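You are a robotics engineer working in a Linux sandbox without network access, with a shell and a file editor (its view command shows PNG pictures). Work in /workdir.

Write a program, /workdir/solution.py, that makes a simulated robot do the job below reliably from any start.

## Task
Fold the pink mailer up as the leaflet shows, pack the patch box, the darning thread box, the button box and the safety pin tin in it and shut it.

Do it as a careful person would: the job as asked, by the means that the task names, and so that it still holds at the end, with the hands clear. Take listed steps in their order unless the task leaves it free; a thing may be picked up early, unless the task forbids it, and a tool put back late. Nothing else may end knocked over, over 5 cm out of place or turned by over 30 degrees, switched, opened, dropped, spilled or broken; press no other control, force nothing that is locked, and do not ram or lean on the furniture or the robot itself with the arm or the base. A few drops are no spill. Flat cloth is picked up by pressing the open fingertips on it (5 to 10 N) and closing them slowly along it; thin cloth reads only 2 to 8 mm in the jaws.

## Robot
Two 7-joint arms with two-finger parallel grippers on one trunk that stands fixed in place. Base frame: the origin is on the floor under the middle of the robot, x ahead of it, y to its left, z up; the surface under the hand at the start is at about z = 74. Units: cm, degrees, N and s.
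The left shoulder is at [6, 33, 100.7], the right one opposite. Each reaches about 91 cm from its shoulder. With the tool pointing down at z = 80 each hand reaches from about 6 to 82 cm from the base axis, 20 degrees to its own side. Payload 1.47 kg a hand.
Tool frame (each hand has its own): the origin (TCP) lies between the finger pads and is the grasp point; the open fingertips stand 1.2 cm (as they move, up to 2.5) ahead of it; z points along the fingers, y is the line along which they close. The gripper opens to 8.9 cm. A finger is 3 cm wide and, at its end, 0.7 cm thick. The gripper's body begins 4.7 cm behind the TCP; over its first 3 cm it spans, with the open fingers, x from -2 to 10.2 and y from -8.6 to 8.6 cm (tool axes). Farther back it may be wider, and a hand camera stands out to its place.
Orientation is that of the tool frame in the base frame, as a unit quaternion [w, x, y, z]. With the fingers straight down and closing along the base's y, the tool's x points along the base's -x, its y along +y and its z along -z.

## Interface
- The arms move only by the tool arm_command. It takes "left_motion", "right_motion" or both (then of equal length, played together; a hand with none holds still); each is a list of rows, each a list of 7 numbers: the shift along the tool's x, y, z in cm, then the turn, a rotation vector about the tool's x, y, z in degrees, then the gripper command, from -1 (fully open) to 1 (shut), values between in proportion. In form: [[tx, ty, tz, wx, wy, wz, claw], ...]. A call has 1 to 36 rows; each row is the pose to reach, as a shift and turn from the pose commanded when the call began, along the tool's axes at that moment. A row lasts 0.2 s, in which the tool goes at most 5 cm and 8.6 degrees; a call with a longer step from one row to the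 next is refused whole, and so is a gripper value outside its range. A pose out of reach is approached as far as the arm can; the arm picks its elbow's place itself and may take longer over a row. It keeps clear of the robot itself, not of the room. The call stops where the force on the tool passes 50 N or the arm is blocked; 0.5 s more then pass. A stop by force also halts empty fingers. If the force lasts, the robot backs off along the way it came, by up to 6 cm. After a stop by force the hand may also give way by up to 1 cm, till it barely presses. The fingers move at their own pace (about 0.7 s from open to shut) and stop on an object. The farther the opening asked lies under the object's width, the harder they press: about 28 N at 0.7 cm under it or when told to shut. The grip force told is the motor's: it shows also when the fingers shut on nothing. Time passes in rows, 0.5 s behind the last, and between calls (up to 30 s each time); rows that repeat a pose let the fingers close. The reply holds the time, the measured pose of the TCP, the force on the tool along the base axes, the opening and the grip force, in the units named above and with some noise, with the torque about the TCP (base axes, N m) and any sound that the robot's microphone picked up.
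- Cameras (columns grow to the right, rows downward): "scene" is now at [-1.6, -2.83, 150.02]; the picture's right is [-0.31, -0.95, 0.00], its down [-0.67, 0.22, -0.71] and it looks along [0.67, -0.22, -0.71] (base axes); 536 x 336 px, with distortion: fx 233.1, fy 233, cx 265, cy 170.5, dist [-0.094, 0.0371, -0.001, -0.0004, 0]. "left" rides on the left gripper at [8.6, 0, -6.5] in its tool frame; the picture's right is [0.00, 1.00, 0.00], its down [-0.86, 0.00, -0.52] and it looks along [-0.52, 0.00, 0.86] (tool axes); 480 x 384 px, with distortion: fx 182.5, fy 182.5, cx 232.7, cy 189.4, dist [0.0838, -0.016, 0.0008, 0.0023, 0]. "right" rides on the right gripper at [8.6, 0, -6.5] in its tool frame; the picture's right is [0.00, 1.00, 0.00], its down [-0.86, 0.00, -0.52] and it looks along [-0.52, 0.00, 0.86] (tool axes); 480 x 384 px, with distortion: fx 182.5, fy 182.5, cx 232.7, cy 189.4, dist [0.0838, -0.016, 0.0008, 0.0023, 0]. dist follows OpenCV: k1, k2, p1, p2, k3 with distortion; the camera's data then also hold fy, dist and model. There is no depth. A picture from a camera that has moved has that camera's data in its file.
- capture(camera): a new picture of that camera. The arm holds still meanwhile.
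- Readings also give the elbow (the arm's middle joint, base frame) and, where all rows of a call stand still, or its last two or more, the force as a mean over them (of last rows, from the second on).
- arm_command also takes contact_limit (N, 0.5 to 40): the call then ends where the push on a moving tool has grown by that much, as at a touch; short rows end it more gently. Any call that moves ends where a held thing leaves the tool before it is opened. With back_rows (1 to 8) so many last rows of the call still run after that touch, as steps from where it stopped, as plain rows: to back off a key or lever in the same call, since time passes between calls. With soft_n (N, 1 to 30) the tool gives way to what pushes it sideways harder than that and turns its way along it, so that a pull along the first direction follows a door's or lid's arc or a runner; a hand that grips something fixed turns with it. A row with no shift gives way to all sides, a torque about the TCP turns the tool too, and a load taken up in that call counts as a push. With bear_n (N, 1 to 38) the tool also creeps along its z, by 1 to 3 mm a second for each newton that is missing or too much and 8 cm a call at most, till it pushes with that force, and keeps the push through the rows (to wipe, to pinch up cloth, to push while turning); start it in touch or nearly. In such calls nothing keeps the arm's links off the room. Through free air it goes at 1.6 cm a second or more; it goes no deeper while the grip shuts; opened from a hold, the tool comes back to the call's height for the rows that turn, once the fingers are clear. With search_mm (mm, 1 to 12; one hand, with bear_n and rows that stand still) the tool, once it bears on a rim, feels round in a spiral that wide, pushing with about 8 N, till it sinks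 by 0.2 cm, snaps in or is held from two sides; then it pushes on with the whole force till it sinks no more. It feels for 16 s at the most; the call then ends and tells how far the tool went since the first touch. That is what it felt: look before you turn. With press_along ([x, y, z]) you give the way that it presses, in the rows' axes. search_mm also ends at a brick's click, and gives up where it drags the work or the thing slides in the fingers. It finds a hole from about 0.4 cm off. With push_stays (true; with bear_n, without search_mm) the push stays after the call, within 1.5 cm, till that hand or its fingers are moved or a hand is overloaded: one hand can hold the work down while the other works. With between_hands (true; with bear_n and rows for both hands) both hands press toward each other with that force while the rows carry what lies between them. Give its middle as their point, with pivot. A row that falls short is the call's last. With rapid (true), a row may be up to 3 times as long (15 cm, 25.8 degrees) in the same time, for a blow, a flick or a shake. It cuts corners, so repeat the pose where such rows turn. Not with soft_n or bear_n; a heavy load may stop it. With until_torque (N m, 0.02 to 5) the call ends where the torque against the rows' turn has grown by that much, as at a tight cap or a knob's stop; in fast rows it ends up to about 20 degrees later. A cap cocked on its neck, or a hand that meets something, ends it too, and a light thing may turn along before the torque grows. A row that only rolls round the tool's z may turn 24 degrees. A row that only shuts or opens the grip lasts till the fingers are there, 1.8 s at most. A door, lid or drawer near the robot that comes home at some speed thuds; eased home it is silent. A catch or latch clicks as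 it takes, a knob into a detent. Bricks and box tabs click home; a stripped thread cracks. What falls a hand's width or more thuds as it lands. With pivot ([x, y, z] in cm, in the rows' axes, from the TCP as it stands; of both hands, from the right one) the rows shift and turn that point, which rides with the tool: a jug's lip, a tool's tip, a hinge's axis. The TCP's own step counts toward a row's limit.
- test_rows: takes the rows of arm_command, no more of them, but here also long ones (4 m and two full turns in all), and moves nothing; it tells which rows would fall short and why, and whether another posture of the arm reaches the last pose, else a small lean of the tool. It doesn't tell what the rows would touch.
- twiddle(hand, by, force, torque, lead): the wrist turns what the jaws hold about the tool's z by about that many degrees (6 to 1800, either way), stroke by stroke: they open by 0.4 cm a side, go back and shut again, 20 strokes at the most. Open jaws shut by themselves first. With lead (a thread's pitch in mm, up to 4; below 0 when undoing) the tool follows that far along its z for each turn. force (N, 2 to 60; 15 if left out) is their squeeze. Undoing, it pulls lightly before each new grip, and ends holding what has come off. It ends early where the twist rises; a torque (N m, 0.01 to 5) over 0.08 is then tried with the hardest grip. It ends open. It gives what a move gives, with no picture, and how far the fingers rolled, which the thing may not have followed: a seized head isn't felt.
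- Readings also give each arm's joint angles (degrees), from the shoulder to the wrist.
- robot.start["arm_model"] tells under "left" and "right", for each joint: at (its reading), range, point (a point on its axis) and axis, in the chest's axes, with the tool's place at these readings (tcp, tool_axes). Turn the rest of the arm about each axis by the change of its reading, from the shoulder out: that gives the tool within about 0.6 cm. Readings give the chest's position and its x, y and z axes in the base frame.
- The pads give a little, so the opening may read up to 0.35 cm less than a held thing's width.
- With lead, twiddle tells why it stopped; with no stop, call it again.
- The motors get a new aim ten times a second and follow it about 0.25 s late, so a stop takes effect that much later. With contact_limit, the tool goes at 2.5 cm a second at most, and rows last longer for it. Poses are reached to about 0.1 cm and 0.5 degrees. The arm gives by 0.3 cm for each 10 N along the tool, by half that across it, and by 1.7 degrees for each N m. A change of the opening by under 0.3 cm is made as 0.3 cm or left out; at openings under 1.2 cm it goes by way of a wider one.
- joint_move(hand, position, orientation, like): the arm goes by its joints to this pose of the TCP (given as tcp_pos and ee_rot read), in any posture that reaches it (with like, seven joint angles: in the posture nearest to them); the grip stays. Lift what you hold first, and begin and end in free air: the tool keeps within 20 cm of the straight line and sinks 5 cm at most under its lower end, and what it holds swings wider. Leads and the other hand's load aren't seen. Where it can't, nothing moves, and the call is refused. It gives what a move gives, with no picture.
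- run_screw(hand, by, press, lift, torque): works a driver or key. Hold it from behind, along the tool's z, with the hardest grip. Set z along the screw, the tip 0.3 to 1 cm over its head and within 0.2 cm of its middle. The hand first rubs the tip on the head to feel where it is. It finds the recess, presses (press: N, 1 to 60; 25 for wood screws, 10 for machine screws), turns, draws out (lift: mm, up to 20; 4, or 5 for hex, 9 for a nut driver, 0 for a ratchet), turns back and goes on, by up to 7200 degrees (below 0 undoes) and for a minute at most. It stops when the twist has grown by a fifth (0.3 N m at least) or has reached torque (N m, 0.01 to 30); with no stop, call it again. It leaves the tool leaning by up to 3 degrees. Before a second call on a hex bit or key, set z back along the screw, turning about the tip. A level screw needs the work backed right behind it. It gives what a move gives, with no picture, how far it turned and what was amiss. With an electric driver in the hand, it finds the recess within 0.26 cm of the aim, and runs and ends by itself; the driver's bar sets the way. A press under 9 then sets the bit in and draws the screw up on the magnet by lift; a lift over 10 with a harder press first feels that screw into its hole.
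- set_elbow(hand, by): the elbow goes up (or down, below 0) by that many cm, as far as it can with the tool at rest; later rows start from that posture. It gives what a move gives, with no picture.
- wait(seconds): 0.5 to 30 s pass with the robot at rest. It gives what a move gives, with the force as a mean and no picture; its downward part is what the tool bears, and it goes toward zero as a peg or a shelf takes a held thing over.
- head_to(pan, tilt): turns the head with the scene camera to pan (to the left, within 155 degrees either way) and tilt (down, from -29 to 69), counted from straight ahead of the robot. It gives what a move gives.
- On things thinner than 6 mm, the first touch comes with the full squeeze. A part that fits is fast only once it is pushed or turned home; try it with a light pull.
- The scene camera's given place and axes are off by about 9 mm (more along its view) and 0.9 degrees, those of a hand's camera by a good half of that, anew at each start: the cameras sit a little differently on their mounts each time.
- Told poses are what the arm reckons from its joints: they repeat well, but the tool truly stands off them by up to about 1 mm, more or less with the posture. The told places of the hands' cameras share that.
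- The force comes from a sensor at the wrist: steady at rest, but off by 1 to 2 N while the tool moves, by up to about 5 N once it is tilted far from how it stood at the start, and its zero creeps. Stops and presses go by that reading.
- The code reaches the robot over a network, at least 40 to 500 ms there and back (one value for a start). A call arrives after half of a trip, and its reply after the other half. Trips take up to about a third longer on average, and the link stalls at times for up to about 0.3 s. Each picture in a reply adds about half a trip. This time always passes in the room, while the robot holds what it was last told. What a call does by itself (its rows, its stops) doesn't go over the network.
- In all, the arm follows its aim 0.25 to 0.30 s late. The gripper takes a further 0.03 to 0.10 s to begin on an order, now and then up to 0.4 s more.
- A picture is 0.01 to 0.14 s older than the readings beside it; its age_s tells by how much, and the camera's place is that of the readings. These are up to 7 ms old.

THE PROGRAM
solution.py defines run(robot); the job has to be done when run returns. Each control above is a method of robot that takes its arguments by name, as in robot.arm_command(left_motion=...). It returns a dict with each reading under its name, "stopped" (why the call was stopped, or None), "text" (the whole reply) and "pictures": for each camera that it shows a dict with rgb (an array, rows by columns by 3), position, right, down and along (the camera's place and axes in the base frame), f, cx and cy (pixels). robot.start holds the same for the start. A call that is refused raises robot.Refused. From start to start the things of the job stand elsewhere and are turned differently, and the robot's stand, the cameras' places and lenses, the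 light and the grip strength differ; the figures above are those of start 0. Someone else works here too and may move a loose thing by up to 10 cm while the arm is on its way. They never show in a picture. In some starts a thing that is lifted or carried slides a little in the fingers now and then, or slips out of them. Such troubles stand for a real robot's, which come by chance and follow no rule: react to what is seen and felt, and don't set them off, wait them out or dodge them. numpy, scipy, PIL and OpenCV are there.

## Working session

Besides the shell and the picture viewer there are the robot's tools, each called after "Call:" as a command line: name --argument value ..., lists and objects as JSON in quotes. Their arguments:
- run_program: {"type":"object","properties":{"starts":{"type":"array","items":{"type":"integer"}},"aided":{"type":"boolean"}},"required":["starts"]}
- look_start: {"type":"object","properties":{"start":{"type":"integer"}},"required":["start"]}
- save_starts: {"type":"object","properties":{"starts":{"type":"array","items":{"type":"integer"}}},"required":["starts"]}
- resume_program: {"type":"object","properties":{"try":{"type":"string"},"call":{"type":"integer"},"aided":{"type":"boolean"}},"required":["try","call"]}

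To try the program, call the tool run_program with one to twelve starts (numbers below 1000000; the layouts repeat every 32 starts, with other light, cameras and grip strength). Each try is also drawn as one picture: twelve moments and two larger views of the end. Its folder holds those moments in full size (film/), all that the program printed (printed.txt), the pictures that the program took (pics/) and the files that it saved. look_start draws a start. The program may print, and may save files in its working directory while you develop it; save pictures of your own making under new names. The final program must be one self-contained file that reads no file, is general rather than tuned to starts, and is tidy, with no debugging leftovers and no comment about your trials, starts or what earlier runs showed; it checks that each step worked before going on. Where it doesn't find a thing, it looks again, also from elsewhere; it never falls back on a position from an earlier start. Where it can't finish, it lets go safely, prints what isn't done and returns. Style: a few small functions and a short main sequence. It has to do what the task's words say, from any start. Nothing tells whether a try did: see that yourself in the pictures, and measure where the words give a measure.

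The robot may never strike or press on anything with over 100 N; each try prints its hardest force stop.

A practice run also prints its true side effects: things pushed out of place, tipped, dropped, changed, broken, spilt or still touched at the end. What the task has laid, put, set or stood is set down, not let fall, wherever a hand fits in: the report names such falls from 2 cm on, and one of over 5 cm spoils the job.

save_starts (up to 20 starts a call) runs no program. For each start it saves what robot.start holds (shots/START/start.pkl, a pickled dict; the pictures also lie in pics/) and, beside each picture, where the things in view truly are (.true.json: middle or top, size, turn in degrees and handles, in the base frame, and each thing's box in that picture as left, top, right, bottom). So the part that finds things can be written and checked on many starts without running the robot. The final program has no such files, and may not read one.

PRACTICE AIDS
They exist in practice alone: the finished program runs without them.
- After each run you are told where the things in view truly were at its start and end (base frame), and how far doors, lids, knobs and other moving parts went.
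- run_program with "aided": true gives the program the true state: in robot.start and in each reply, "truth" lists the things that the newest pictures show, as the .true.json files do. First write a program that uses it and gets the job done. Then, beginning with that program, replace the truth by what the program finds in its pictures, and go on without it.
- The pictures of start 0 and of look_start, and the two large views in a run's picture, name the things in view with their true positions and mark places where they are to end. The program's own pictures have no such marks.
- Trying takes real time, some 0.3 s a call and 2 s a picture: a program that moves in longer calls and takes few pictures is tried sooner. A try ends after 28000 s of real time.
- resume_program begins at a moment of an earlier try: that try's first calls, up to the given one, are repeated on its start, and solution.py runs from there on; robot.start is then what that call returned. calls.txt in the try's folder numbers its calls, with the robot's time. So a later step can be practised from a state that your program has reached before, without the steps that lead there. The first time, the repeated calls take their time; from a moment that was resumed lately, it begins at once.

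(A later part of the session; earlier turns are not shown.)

```bash
cd /workdir && cat mk.sh && cat dev/core.py && cat dev/sight.py
```

```text
cat dev/core.py dev/sight.py dev/dbg.py dev/lay.py dev/steps.py dev/t.py > solution.py; python3 -m py_compile solution.py
from collections import namedtuple

import cv2
import numpy as np
from scipy.ndimage import map_coordinates
from scipy.optimize import least_squares
from scipy.spatial.transform import Rotation

TABLE = 74.0
DOWN = np.diag([-1.0, 1.0, -1.0])
PARK = (-10, 25, 18, 0, 30, 300)
POSTURE = (20, -10, -10, 138, 35, 50, -70)


class Failed(Exception):
    """A step did not have its effect."""


def check(condition, trouble):
    if not condition:
        raise Failed(trouble)


def turn(axis, degrees):
    return Rotation.from_euler(axis, degrees, degrees=True).as_matrix()


def cs(degrees):
    return np.array([np.cos(np.radians(degrees)), np.sin(np.radians(degrees))])


def wrapped(degrees):
    return (degrees + 180) % 360 - 180


def fingertip(width):
    """How far the fingertips stand ahead of the TCP at this opening."""
    link = np.arccos((width / 2 - 0.9) / 5.5) - np.radians(49.85)
    return 1.2 + 3.5465 * np.sin(link) + 4.2039 * (np.cos(link) - 1)


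def attitude(lean_x, lean_y, spin):
    """Tool axes with the wrist leaning toward +x and +y and the camera at the bearing spin."""
    return Rotation.from_rotvec([-lean_y, lean_x, 0], degrees=True).as_matrix() @ turn('z', spin - 180) @ DOWN


def tool_pose(way):
    axes = attitude(*way[3:6])
    return way[:3] - axes[:, 2] * fingertip(way[6]), axes


class Hand:
    """One arm. A waypoint is (fingertip x, y, z, lean x, lean y, spin, opening)."""

    def __init__(self, cell, name):
        self.cell, self.name = cell, name
        self.side = 1 if name == 'left' else -1

    def read(self, key):
        return np.array(self.cell.last[f'{self.name}_{key}'], float)

    def pose(self):
        return self.read('tcp_pos'), Rotation.from_quat(np.roll(self.read('ee_rot'), -1)).as_matrix()

    def here(self):
        """The measured pose as a waypoint in the base frame, with the opening last asked."""
        place, axes = self.pose()
        up = -axes[:2, 2]
        lean = up / max(np.linalg.norm(up), 1e-9) * np.degrees(np.arccos(np.clip(-axes[2, 2], -1, 1)))
        flat = attitude(*lean, 0).T @ axes
        spin = np.degrees(np.arctan2(-flat[1, 0], flat[0, 0]))
        wound = self.side * (self.read('joint angles')[6] + 350)
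        spin += 360 * round((wound - spin) / 360)
        width = self.cell.opening[self.name]
        return np.array([*(place + axes[:, 2] * fingertip(width)), *lean, spin, width])

    def way(self, frame, x, y, z, lean_x, lean_y, spin, width):
        """A waypoint given in a frame on the table, y counted toward this hand's own side."""
        flat = turn('z', frame[2])[:2, :2]
        return np.array([*(frame[:2] + flat @ [x, self.side * y]), TABLE + z,
                         *(flat @ [lean_x, self.side * lean_y]), frame[2] + self.side * spin, width])

    def poses(self, ways, speed):
        """Tool poses, one for each row, along straight legs through the waypoints."""
        out, last = [], self.here()
        for way in ways:
            step = np.linalg.norm(tool_pose(way)[0] - tool_pose(last)[0]) / min(speed, 4.0)
            swing = np.linalg.norm((way - last)[3:6]) / 7.5
            count = int(max(1, np.ceil(max(step, swing))))
            out += [last + (way - last) * k / count for k in range(1, count + 1)]
            last = way
        return out + [last]

    def rows(self, ways):
        place, axes = self.pose()
        rows = []
        for way in ways:
            to_place, to_axes = tool_pose(way)
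            twist = Rotation.from_matrix(axes.T @ to_axes).as_rotvec(degrees=True)
            rows.append([*(axes.T @ (to_place - place)), *twist, np.clip(1 - 2 * way[6] / 8.9, -1, 1)])
        return np.array(rows).tolist()

    def follow(self, ways, speed=4.0, **options):
        """Play the waypoints; returns why the arm stopped, or None."""
        todo = self.poses(ways, speed)
        while todo:
            part, todo = todo[:36], todo[36:]
            self.cell.call('arm_command', **{f'{self.name}_motion': self.rows(part)}, **options)
            self.cell.opening[self.name] = part[-1][6]
            if self.cell.last['stopped']:
                return self.cell.last['stopped']
            if todo:
                todo = self.poses(todo[:-1] or todo, 4.0)

    def go(self, *spots, speed=4.0, **options):
        """Follow waypoints given in the mailer's frame."""
        return self.follow([self.way(self.cell.frame, *spot) for spot in spots], speed, **options)

    def rise(self, height):
        for _ in range(3):
            way = self.here()
            if way[2] < TABLE + height - 0.5:
                way[2] = TABLE + height
                self.follow([way])

    def park(self, width=6):
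        """Wait beside the mailer with the camera looking down on it and the elbow up."""
        self.rise(14)
        self.go((*PARK, width))
        if abs(self.read('joint angles')[:3] - POSTURE[:3]).max() > 35:
            self.cell.call('joint_move', hand=self.name, position=self.read('tcp_pos').tolist(),
                           orientation=self.read('ee_rot').tolist(), like=POSTURE)

    def view(self):
        return self.cell.view(self.name)

    def bear(self, ways, force, along, speed=1.0, **options):
        """Follow the waypoints while pushing with that force along a direction of the base frame."""
        return self.follow(ways, speed, bear_n=force, press_along=(self.pose()[1].T @ along).tolist(), **options)

    def press(self, force):
        """Bear straight down, with no side load; the push stays until the hand moves again."""
        for _ in range(4):
            self.bear([self.here()] * 4, force, [0, 0, -1], push_stays=True)
            if self.read('contact_force')[2] > 0.7 * force:
                break
        way = self.here()
        way[:2] += self.read('contact_force')[:2] / 12
        self.bear([way] * 2, force, [0, 0, -1], push_stays=True)


class Cell:
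    def __init__(self, robot):
        self.robot, self.last = robot, robot.start
        self.opening = {name: float(self.last[f'{name}_width']) for name in ('left', 'right')}
        self.left, self.right = Hand(self, 'left'), Hand(self, 'right')
        self.mounts = {camera: np.zeros(6) for camera in ('left', 'right', 'scene')}
        self.frame = np.zeros(3)

    def hands(self):
        """The hand on whose side the mailer lies, then the other one."""
        return (self.left, self.right) if self.frame[1] > 0 else (self.right, self.left)

    def view(self, camera):
        return View(self.call('capture', camera=camera)['pictures'][camera], self.mounts[camera])

    def call(self, control, **arguments):
        self.last = {**self.last, **getattr(self.robot, control)(**arguments)}
        return self.last


# ---------------------------------------------------------------- seeing

Shape = namedtuple('Shape', 'tint points normals heights')
PINK = (0.12, 0.35)


def shape(tint, *edges):
    """An outline to look for. Each edge is (x0, y0, x1, y1, height), with the thing on its right."""
    points, normals, heights = [], [], []
    for *ends, height in edges:
        first, second = np.reshape(ends, (2, 2))
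        length = np.linalg.norm(second - first)
        for share in np.linspace(0, 1, int(length / 0.6) + 3)[1:-1]:
            points.append(first + share * (second - first))
            normals.append((second - first)[::-1] * [-1, 1] / length)
            heights.append(height)
    return Shape(np.array(tint), np.array(points), np.array(normals), np.array(heights))


def mirrored(edges):
    return [(x1, -y1, x0, -y0, height) for x0, y0, x1, y1, height in edges]


def prism(tint, corners, height):
    return shape(tint, *[(*corners[k - 1], *corners[k], height) for k in range(len(corners))])


def block(tint, length, width, height):
    return prism(tint, np.array([(1, 1), (1, -1), (-1, -1), (-1, 1)]) * (length / 2, width / 2), height)


def placed(points, poses):
    """Points of a thing's own frame as seen from the base frame, for one pose (x, y, yaw) or many."""
    poses = np.asarray(poses, float)[..., None, :]
    cos, sin = cs(poses[..., 2])
    x, y = np.transpose(points)[:2]
    return np.stack([poses[..., 0] + cos * x - sin * y, poses[..., 1] + sin * x + cos * y], -1)


def grid(*axes):
    return np.stack(np.meshgrid(*axes, indexing='ij'), -1).reshape(-1, len(axes))


class View:
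    """A picture. Colours are kept as log red/green, log blue/green and log green, less those of the table."""

    def __init__(self, picture, mount):
        self.picture, self.mount = picture, mount
        logs = np.log(cv2.GaussianBlur(np.float32(picture['rgb']), (0, 0), 0.6) + 4)
        self.colours = np.dstack([logs[..., 0] - logs[..., 1], logs[..., 2] - logs[..., 1], logs[..., 1]])
        seen = self.colour(grid(np.arange(35, 80), np.arange(-50, 50)), 0)
        brown = seen[(seen[:, 0] - seen[:, 1] > 0.38) & (seen[:, 1] > -0.7) & (seen[:, 0] < 0.45)]
        self.colours -= np.median(brown, 0) if len(brown) > 20 else (0.21, -0.3, 4.6)

    def camera(self):
        """Place and axes of the camera, corrected by how it sits on its mount."""
        axes = np.transpose([self.picture[key] for key in ('right', 'down', 'along')])
        return (self.picture['position'] + axes @ self.mount[:3],
                axes @ Rotation.from_rotvec(self.mount[3:], degrees=True).as_matrix())

    def rays(self, spots, height):
        place, axes = self.camera()
        level = np.broadcast_to(TABLE + height, spots.shape[:-1])[..., None]
        return (np.concatenate([spots, level], -1) - place) @ axes

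    def colour(self, spots, height):
        """The colours seen at these x, y and heights over the table; NaN where out of view."""
        rays, lens = self.rays(spots, height), self.picture
        x, y = np.moveaxis(rays[..., :2] / np.maximum(rays[..., 2:], 1e-3), -1, 0)
        k1, k2, p1, p2, _ = lens['dist']
        r = np.minimum(x * x + y * y, 4)
        gain = 1 + k1 * r + k2 * r * r
        column = lens['cx'] + lens['f'] * (x * gain + 2 * p1 * x * y + p2 * (r + 2 * x * x))
        row = lens['cy'] + lens['fy'] * (y * gain + 2 * p2 * x * y + p1 * (r + 2 * y * y))
        return np.stack([map_coordinates(self.colours[..., k], [row, column], order=1, cval=np.nan)
                         for k in range(3)], -1)

    def outline(self, thing, poses):
        """Points, normals and heights of the silhouette: a side that faces the camera shows its foot."""
        points = placed(thing.points, poses)
        normals = placed(thing.points + thing.normals, poses) - points
        facing = ((self.camera()[0][:2] - points) * normals).sum(-1) > 0
        return points, normals, np.where(facing, 0.1, thing.heights)


def is_table(colour):
    return (np.hypot(colour[..., 0], colour[..., 1]) < 0.15) & (colour[..., 2] > -1.3)


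def is_tinted(colour, tint):
    along = colour[..., :2] @ tint / np.dot(tint, tint)
    off = np.linalg.norm(colour[..., :2] - along[..., None] * tint, axis=-1) / np.linalg.norm(tint)
    return (along > 0.6) & (off < 0.45 * along) & (colour[..., 2] > -1.3)


def search(view, thing, poses):
    """The one of these poses at which most of the outline has the thing's colour within and table without."""
    poses = poses[np.any([is_tinted(view.colour(placed([point * 0.8], poses)[:, 0], thing.heights.mean()), thing.tint)
                          for point in thing.points[::len(thing.points) // 3]], 0)]
    if not len(poses):
        return None
    few = Shape(thing.tint, *[part[::1 + len(part) // 40] for part in thing[1:]])
    points, normals, heights = view.outline(few, poses)
    margin = 0.4 + 0.03 * abs(thing.points).max()
    score = (is_tinted(view.colour(points - margin * normals, heights), thing.tint)
             * is_table(view.colour(points + margin * normals, heights))).mean(1)
    return poses[score.argmax()]


def edges(view, thing, pose, reach):
    """Where the picture shows the outline, within reach of this pose: camera rays, heights and point numbers."""
    points, normals, heights = view.outline(thing, pose)
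    steps = np.linspace(reach, -reach - 0.5, 48)
    colours = view.colour(points[:, None] + steps[:, None] * normals[:, None], heights[:, None])
    outside = colours[:, :4].mean(1)
    share = (colours - outside[:, None])[..., :2] @ thing.tint / (thing.tint @ thing.tint)
    first, each = (share > 0.5).argmax(1), np.arange(len(points))
    deeper = first + int(np.ceil(0.45 / (steps[0] - steps[1])))
    good = is_table(outside) & (first > 3) & (deeper < 48) & is_tinted(colours[each, deeper % 48], thing.tint)
    each, first = each[good], first[good]
    over = (share[each, first] - 0.5) / (share[each, first] - share[each, first - 1])
    offset = steps[first] + np.nan_to_num(over) * (steps[0] - steps[1])
    return view.rays(points[each] + offset[:, None] * normals[each], heights[each]), heights[each], each


def misfit(view, thing, pose, rays, heights, each):
    place, axes = view.camera()
    rays = rays @ axes.T
    hits = place[:2] + rays[:, :2] * ((TABLE + heights - place[2]) / rays[:, 2])[:, None]
    own = (hits - pose[:2]) @ turn('z', pose[2])[:2, :2]
    return ((own - thing.points[each]) * thing.normals[each]).sum(1)


def fit(views, thing, pose, mounts=()):
    """Refine a pose, and with it these camera mounts. Also gives the share of the outline that agrees."""
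    def errors(values):
        for k, mount in enumerate(mounts):
            mount[:] = values[3 + 6 * k:9 + 6 * k]
        parts = [misfit(view, thing, values[:3], *seen) for view, seen in zip(views, found)]
        return np.concatenate([*parts, 0.02 * (values[:3] - pose), 0.1 * values[3:]])

    values = np.concatenate([pose, *mounts])
    for reach in (2.5, 1.5, 0.8, 0.8):
        found = [edges(view, thing, values[:3], reach) for view in views]
        values = least_squares(errors, values, loss='cauchy', f_scale=reach / 8).x
    agreeing = abs(errors(values)[:-len(values)]) < 0.3
    return values[:3], agreeing.sum() / len(thing.points) / len(views)


CHAIN = [(-5.3, 14.4, -5.3, 17, 0.3), (-4.9, 17.8, -4.6, 25.2, 0.3), (-4.5, 25.3, -1.4, 25.3, 0.3),
         (1.4, 25.3, 4.5, 25.3, 0.3), (4.6, 25.2, 4.9, 17.8, 0.3), (5.3, 17, 5.3, 14.4, 0.3)]
FLAPS = [(-12.8, 1.3, -12.8, 8.8, 0.3), (-10.9, 13.7, -5.8, 13.7, 0.3), (5.8, 13.7, 10.9, 13.7, 0.3),
         (23.2, 7.75, 27.8, 7.75, 0.3), (29.85, 5.7, 29.85, 0, 0.3)]
BLANK = shape(PINK, *CHAIN, *FLAPS, *mirrored(CHAIN + FLAPS))

ITEMS = {
    'patch box': block((-0.42, 0.68), 9.0, 5.2, 1.6),
    'darning thread box': block((-0.75, -0.1), 8.5, 5.0, 1.7),
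    'button box': block((-0.16, 0.23), 7.0, 4.4, 1.6),
    'safety pin tin': prism((-0.02, -1.2), 2.42 * cs(np.arange(0, -360, -15)).T, 1.6),
}
```

```bash
cd /workdir && cat dev/lay.py && cat dev/dbg.py && cat dev/t.py && cat dev/t_all.py
```

```text
# ---------------------------------------------------------------- laying the blank square

MIDDLE = np.array([4.0, 0.0])
SPREAD = 15
PUSH_AT = [(-12.8, 3, 1, 0), (-12.8, 7.5, 1, 0), (-9.5, 13.7, 0, -1), (9.5, 13.7, 0, -1), (-5.3, 16.2, 1, 0),
           (5.3, 16.2, -1, 0), (-4.7, 23, 1, 0), (4.7, 23, -1, 0), (3, 25.3, 0, -1), (26.3, 7.75, 0, -1), (29.85, 1, -1, 0)]
NEARBY = grid(np.arange(-12, 12.1, 1.5), np.arange(-12, 12.1, 1.5), np.arange(-30, 31, 5))
ANYWHERE = grid(np.arange(30, 80, 2), np.arange(-30, 31, 2), np.arange(-180, 180, 6))
SURVEY = [(-8, 5, 22, 0, 0, 180), (-4, 10, 26, 0, 30, 270), (-8, 8, 24, -25, 0, 360), (0, 22, 14, 0, 35, 270)]


def spot(view, thing, poses, least=0.3):
    """The pose of a thing in this view, near one of these poses, or None."""
    pose = search(view, thing, poses)
    if pose is not None:
        pose, share = fit([view], thing, pose); seen(view, thing, pose, share)
        if share > least:
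            return pose


def find(c, thing, poses, cameras):
    """Look through one camera after another until the thing shows."""
    for camera in cameras:
        pose = spot(c.view(camera), thing, poses)
        if pose is not None:
            return pose
    raise Failed('the mailer is not in sight')


def survey(c):
    """Look at the blank from several sides, which also tells how the hand cameras sit. Gives the views."""
    blank = find(c, BLANK, ANYWHERE, ('scene', 'left', 'right'))
    middle = placed([MIDDLE], blank)[0]
    c.frame = np.array([np.clip(middle[0], 47, 55), middle[1], 0])
    views = []
    for hand in c.hands():
        hand.park(8.9)
    for hand in c.hands():
        for place in SURVEY:
            hand.go((*place, 8.9))
            views.append(hand.view())
        hand.park(8.9)
    blank = spot(views[1], BLANK, ANYWHERE)
    check(blank is not None, 'the mailer is not in sight')
    blank, _ = fit(views, BLANK, blank, [c.mounts['left'], c.mounts['right']]); dprint('mounts', *c.mounts.values())
    for view in views:
        pose = spot(view, BLANK, blank + NEARBY, 0.2)
        check(pose is None or abs(pose - blank).max() < 0.6, 'the mailer moved while it was looked at')
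    return blank, views


def clear_space(views, blank):
    """The near, far, right and left bounds of the bare table round the blank."""
    spots = grid(np.arange(15, 105), np.arange(-60, 60))
    colours = np.array([view.colour(spots, 0) for view in views])
    taken = ~(is_table(colours) | is_tinted(colours, PINK)).any(0)
    x, y = spots[cv2.medianBlur(np.uint8(taken).reshape(90, -1), 3).ravel() > 0].T
    middle = placed([MIDDLE], blank)[0]
    near = x[(abs(y - middle[1]) < 18) & (x < middle[0] - 10)].max(initial=15) + 0.5
    far = x[(abs(y - middle[1]) < 18) & (x > middle[0] + 10)].min(initial=105) - 0.5
    beside = y[(x > near + 4) & (x < far - 8)] - middle[1]
    return (near, far, middle[1] + beside[beside < -15].max(initial=-45),
            middle[1] + beside[beside > 15].min(initial=45))


def work_place(space):
    """In good reach, with most of the front wall on the table and room for the hands at both sides."""
    near, far, right, left = space
    room = max((left - right) / 2 - 31, 0)
    return np.array([max(near + 10.5, min(46, far - 34)), np.clip(0, *((left + right) / 2 + [-room, room])), 0])


def pushed(poses, pushes):
    """Where the blank comes to lie; a push is (x, y, way x, way y, length) in the blank's own frame."""
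    x, y, way_x, way_y, length = np.moveaxis(pushes, -1, 0)
    lever = (x - MIDDLE[0]) * way_y - y * way_x
    slide = length * SPREAD ** 2 / (SPREAD ** 2 + lever ** 2)
    swing = np.degrees(slide * lever / SPREAD ** 2)
    shift = MIDDLE[0] * (1 - np.exp(1j * np.radians(swing))) + slide * (way_x + 1j * way_y) * np.exp(0.5j * np.radians(swing))
    shift = shift * np.exp(1j * np.radians(poses[..., 2]))
    return poses + np.stack(np.broadcast_arrays(shift.real, shift.imag, swing), -1)


def best_push(blank, goal, space):
    """The first of the two pushes on its edges that bring the blank nearest to the goal."""
    near, far, right, left = space
    half = np.array([(*edge, length) for edge in PUSH_AT for length in (1, 2, 3.5, 5.5, 8, 11)])
    pushes = np.vstack([half, half * [1, -1, 1, -1, 1]])

    def after(poses):
        ends = pushed(poses[..., None, :], pushes)
        x, y = np.moveaxis(placed(pushes[:, :2] - 4 * pushes[:, 2:4], poses), -1, 0)
        barred = (x < near) | (x > min(far - 9, 80)) | (y < right + 1) | (y > left - 1)
        x, y = np.moveaxis(placed(BLANK.points[::8], ends), -1, 0)
        crowding = np.max([x - far + 2, right - y, y - left, 0 * x], (0, -1))
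        miss = np.linalg.norm(placed([MIDDLE], ends) - placed([MIDDLE], goal), axis=-1)[..., 0]
        return ends, miss + 0.2 * abs(wrapped(ends[..., 2] - goal[2])) + 2 * crowding + 100 * barred

    ends, first = after(blank)
    return pushes[(0.4 * first + np.minimum(after(ends)[1].min(1), first)).argmin()]


def lay_square(c, blank, space):
    """Push the blank by its edges until it lies square in front of the robot."""
    goal = work_place(space); dprint('space', space, 'goal', goal)
    for _ in range(30):
        if abs(goal - blank)[:2].max() < 1.6 and abs(wrapped(blank[2])) < 4:
            c.frame = np.array([*blank[:2], wrapped(blank[2])])
            return
        push = best_push(blank, goal, space)
        poses = pushed(blank, push * [[1, 1, 1, 1, share] for share in (0, 0, 0.33, 0.67, 1, 1)])
        finger = np.array([placed([push[:2] - back * push[2:4]], pose)[0]
                           for back, pose in zip((2.6, 1.5, 1.5, 1.5, 1.5, 2), poses)])
        hand = c.left if finger[:, 1].mean() > goal[1] else c.right
        spins = hand.side * (poses[:, 2] + np.degrees(np.arctan2(push[3], push[2])))
        spins += (spins.mean() - 200) % 180 + 200 - spins.mean()
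        path = [hand.way([*place, 0], 0, 0, 0.08, 0, 0, spin, 0) for place, spin in zip(finger, spins)]
        above = np.eye(7)[2]
        hand.follow([path[0] + 12 * above, path[0] + 1.5 * above])
        if not hand.follow(path[:1], 0.5, contact_limit=8) or hand.here()[2] < TABLE + 0.2:
            hand.follow(path[1:], 1); log(c, 'push', hand); dprint('  plan', push, poses[-1])
        hand.rise(12)
        hand.go((-6, 20, 24, 0, 20, 285, 0))
        blank = find(c, BLANK, ANYWHERE, (hand.name, 'scene'))
    raise Failed('the blank does not come to lie square')

# ---------------- development helpers ----------------
def dprint(*a,**k):
    with open('log.txt','a') as f: print(*a,file=f)
np.set_printoptions(precision=1, suppress=True, linewidth=200)
_SH={'left':'L','right':'R','front':'f','back':'b','ear':'E','wall':'W','inner':'i','outer':'o','top':'t','lid':'l','wing':'G','tuck':'T','flap':''}
ANG={}
def angles(r):
    a={''.join(_SH[w] for w in t['name'].split()[2:]):t['now'] for t in r.get('truth',[]) if 'now' in t}
    ANG.update(a); return a
def thing(r,name='pink mailer'):
    for t in r.get('truth',[]):
        if t['name']==name: return t
def true_frame(c):
    m=thing(c.last)
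    if m: c.frame=np.array([*m['centre'][:2],(m['yaw']+90+180)%360-180])
    return c.frame
def dbg_panels(A):
    g=lambda k:A.get(k,0.)
    def H(p,ax,a):
        T=np.eye(4); R=Rotation.from_rotvec(np.array(ax,float)*a,degrees=True).as_matrix(); p=np.array([*p,.15]); T[:3,:3]=R; T[:3,3]=p-R@p; return T
    rect=lambda x0,x1,y0,y1:[(x0,y0),(x1,y0),(x1,y1),(x0,y1)]
    P={'base':(np.eye(4),rect(-5.15,5.15,-9.3,9.3))}
    f=H((-5.13,0),(0,1,0),g('fW')); b=H((5.16,0),(0,-1,0),g('bW')); l=b@H((12.88,0),(0,-1,0),g('l'))
    P['fW']=(f,rect(-12.8,-5.13,-9,9)); P['bW']=(b,rect(5.16,12.88,-9,9)); P['l']=(l,rect(12.88,22.84,-8.22,8.22))
    P['T']=(l@H((22.84,0),(0,-1,0),g('T')),[(22.84,-7.75),(28.5,-7.75),(29.85,-6.4),(29.85,6.4),(28.5,7.75),(22.84,7.75)])
    for n,s in (('L',1),('R',-1)):
        m=lambda q,sx=1:[(sx*x,s*y) for x,y in q]; ax=(s,0,0)
        ear=[(5.45,9),(12.65,9),(12.55,11.2),(11.1,13.7),(5.45,13.7)]
        P[n+'fE']=(f@H((0,9*s),ax,g(n+'fE')),m(ear,-1)); P[n+'bE']=(b@H((0,9*s),ax,g(n+'bE')),m(ear))
        P[n+'G']=(l@H((0,8.22*s),ax,g(n+'lG')),m([(13.1,8.22),(13.3,9.6),(14.3,11.7),(16,13.8),(18,15.2),(19.8,14.5),(21.2,11.6),(22.3,8.22)]))
        o=H((0,9.32*s),ax,g(n+'oW')); t=o@H((0,17.02*s),ax,g(n+'Wt')); i=t@H((0,17.7*s),ax,g(n+'iW'))
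        P[n+'oW']=(o,m(rect(-5.3,5.3,9.32,17.02))); P[n+'iW']=(i,m([(-4.9,17.7),(4.9,17.7),(4.6,25.3),(-4.6,25.3)]))
    return P
def dbg_grip(w):
    t=fingertip(w); out={}
    def box(x0,x1,y0,y1,z0,z1,s=.8):
        g=np.meshgrid(*[np.linspace(a,b,max(2,int(abs(b-a)/s)+1)) for a,b in ((x0,x1),(y0,y1),(z0,z1))]); return np.stack(g,-1).reshape(-1,3)
    both=lambda p:np.vstack([p,p*[1,-1,1]])
    out['tip']=both(box(-1.5,1.5,w/2,w/2+.6,t-1.1,t-.05,.3))
    out['finger']=both(box(-1.4,1.4,w/2,w/2+1.15,t-4,t-1.2,.4))
    k=5+.41*w
    out['knuckle']=both(np.vstack([box(-1.5,1.5,w/2+1,w/2+2.5,t-5.7,t-5.2,.6),box(-1.6,1.6,1,k,-5,-3.8,.6)]))
    out['body']=box(-3.7,3.7,-4.6,4.6,-12,-6,1.2); out['palm']=box(-2,2,-4,4,-6,-4.7,1.)
    out['conn']=box(-5.8,-3.7,-1.5,1.5,-12.2,-8.3,1.); out['cam']=box(3.7,11,-2.1,2.1,-10,-6.6,1.)
    out['wrist']=box(-4,4,-4,4,-28,-12,2.)
    return out
def dbg_near(c,h,A=None,lim=.45,way=None):
    place,axes=h.pose() if way is None else tool_pose(way); w=float(h.read('width')) if way is None else way[6]
    Q=turn('z',c.frame[2]); M=np.array([*c.frame[:2],TABLE]); res=[]
    pan=dbg_panels(ANG if A is None else A)
    for gn,p in dbg_grip(max(w,0)).items():
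        q=(p@axes.T+place-M)@Q
        if gn!='tip' and q[:,2].min()<lim: res.append(f'{gn}-table{q[:,2].min():.1f}')
        for pn,(T,poly) in pan.items():
            u=(q-T[:3,3])@T[:3,:3]; v=u[abs(u[:,2]-.15)<lim+.3]
            if not len(v): continue
            poly=np.array(poly); e=np.roll(poly,-1,0)-poly; n=np.c_[e[:,1],-e[:,0]]/np.linalg.norm(e,axis=1)[:,None]
            if (n[0]@(poly.mean(0)-poly[0]))>0: n=-n
            d=np.hypot(np.maximum(((v[:,None,:2]-poly)*n).sum(-1).max(1),0),np.maximum(abs(v[:,2]-.15)-.15,0)).min()
            if d<lim: res.append(f'{gn}-{pn}{d:.1f}')
    return res
def dbg_hands(pa,wa,pb,wb):
    from scipy.spatial import cKDTree
    P=[np.vstack(list(dbg_grip(max(w,0)).values()))@p[1].T+p[0] for p,w in ((pa,wa),(pb,wb))]
    return cKDTree(P[0]).query(P[1][::3],distance_upper_bound=4)[0].min()
_last={}
def log(c,tag='',h=None,full=False):
    r=c.last; A=angles(r); m=thing(r); Q=turn('z',c.frame[2]); s=f'{tag:6s}#{c.n}'
    for k in ([h] if h else [c.left,c.right]):
        s+=f" {k.name[0].upper()}{(Q.T@(k.here()[:3]-[*c.frame[:2],TABLE]))} F{Q.T@k.read('contact_force')}"
        if c.opening[k.name]<1.5 and k.read('width')>.1: s+=f" w{k.read('width'):.2f}"
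    s+=' '+' '.join(f'{k}={v:.0f}' for k,v in sorted(A.items()) if (abs(v-_last.get(k,0))>1.5 or full and abs(v)>1.5))
    _last.update({k:v for k,v in A.items() if abs(v-_last.get(k,0))>1.5})
    if m:
        d=np.r_[Q[:2,:2].T@(m['centre'][:2]-c.frame[:2]),(m['yaw']+90-c.frame[2]+180)%360-180]
        if abs(d[:2]).max()>.15 or abs(d[2])>.9 or m['tilt']>1: s+=f" dM{d} tilt{m['tilt']}"
    if h: s+=' '+','.join(dbg_near(c,h))
    dprint(s)
_call=Cell.call; Cell.n=0
def _dcall(c,control,**a):
    r=_call(c,control,**a); c.n+=1; angles(r)
    with open('trace.txt','a') as f: f.write(repr((c.n,control,[(h.here().round(1).tolist(),r[h.name+'_joint angles'],r[h.name+'_elbow']) for h in (c.left,c.right)],dict(ANG)))+'\n')
    ex=[x for x in r['text'].split('head pan, tilt')[-1].split('\n')[1:] if x and not x.startswith(('stops so far','Pictures','truth','hardest press'))]
    ex+=[l for l in r['text'].split('head pan, tilt')[0].split('\n') if 'reach' in l or 'sound' in l or 'hear' in l]
    ex=[x.replace('; the commanded pose is now the measured one','') for x in ex if 'left the tool' not in x and 'as much as was asked' not in x]
    if ex and control!='capture': dprint(f'  !{c.n}',' | '.join(ex)[:220],flush=True)
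    return r
Cell.call=_dcall
_poses=Hand.poses
def _dposes(h,ways,speed):
    out=_poses(h,ways,speed); o=h.cell.right if h.side>0 else h.cell.left
    if np.linalg.norm(np.array(out)[:,:3]-o.here()[:3],axis=1).min()<35 and DBG_HANDS:
        d=min(dbg_hands(tool_pose(w),w[6],o.pose(),float(o.read('width'))) for w in out[::max(1,len(out)//8)]+[out[-1]])
        if d<2: dprint(f'  HANDS {d:.1f} at call {h.cell.n+1}')
    return out
DBG_HANDS=True
Hand.poses=_dposes
def snap(c,cam='scene'): c.call('capture',camera=cam)
def seen(view,thing,pose,share):
    c=_cell[0]; name=next((k for k,v in ITEMS.items() if v is thing),'pink mailer'); t=globals()['thing'](c.last,name); e=''
    if t:
        e=pose-[*t['centre'][:2],t['yaw']+90*(name[1]=='i')]; e[2]=wrapped(e[2]) if name[1]=='i' else (e[2]+90)%180-90
        e=np.array2string(e,precision=2)
    dprint(f'  see#{c.n} {name[:4]} {pose} err{e} share {share:.2f}')
_cell=[]; _init=Cell.__init__
def _dinit(c,robot): _init(c,robot); _cell[:]=[c]
Cell.__init__=_dinit
_view=Cell.view
def _dview(c,camera):
    v=_view(c,camera); import pickle
    with open('views.pkl','ab') as f: pickle.dump((c.n,camera,{**v.picture,'rgb':cv2.imencode('.png',v.picture['rgb'])[1]},v.mount.copy(),c.frame.copy(),c.last.get('truth')),f)
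    return v
Cell.view=_dview
def run(robot):
    c=Cell(robot)
    blank,views=survey(c); log(c,'survey')
    lay_square(c,blank,clear_space(views,blank)); log(c,'square')
    for h in c.hands(): h.park(); dprint(h.read('joint angles'),h.read('elbow')); spot(h.view(),BLANK,c.frame+NEARBY)
ITEMS={'patch box':5.2,'darning thread box':5.0,'button box':4.4,'safety pin tin':4.8}
def items(c):
    Q=turn('z',c.frame[2])
    print([(t['name'][:5],(Q.T@(t['centre']-np.array([*c.frame[:2],74]))).round(1).tolist(),round(t['yaw']-c.frame[2])%180,t['tilt']) for t in c.last['truth'] if 'tilt' in t])
def run(robot):
    c=Cell(robot); L,R=c.left,c.right; true_frame(c); items(c)
    raise_walls(c); true_frame(c)
    pinch_front(R); log(c,'pinch',R,True)
    fold_ear(L,-1); fold_ear(L,1); L.go((-4,22,16,0,45,540,0),(-4,22,16,0,45,360,0))
    swap(c,L,R); R.go((-8, 22, 16, 0, 45, 360, 0), (-8, 22, 16, 0, 45, 540, 0))
    fold_ear(R,-1); fold_ear(R,1); R.go((-4,22,16,0,45,540,0),(-4,22,16,0,45,360,0))
    roll_side(R,L)
    swap(c,R,L)
    roll_side(L,R); let_go(R); log(c,'end',None,True)
    R.go((-8, 22, 16, *CARRY[:2], 270, 8)); items(c)
    for h,n,z in ((L,'patch box',.3),(R,'darning thread box',1.9),(L,'button box',3.6),(R,'safety pin tin',5.2)):
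        true_frame(c); t=thing(c.last,n); pack(h,(*t['centre'][:2],t['yaw'],ITEMS[n]),z); items(c)
    true_frame(c); hold_rim(L); fold_wing(R); R.go((-8,24,18,0,20,300,8)); L.rise(14); L.go((-8,24,18,0,20,300,1))
    true_frame(c); hold_rim(R); fold_wing(L); fold_flap(L); R.rise(14); R.go((-8,24,18,0,20,300,8))
    true_frame(c); shut_lid(L); L.go((-8,24,18,0,20,300,1)); c.call('wait',seconds=20); log(c,'end',None,True); items(c)
```

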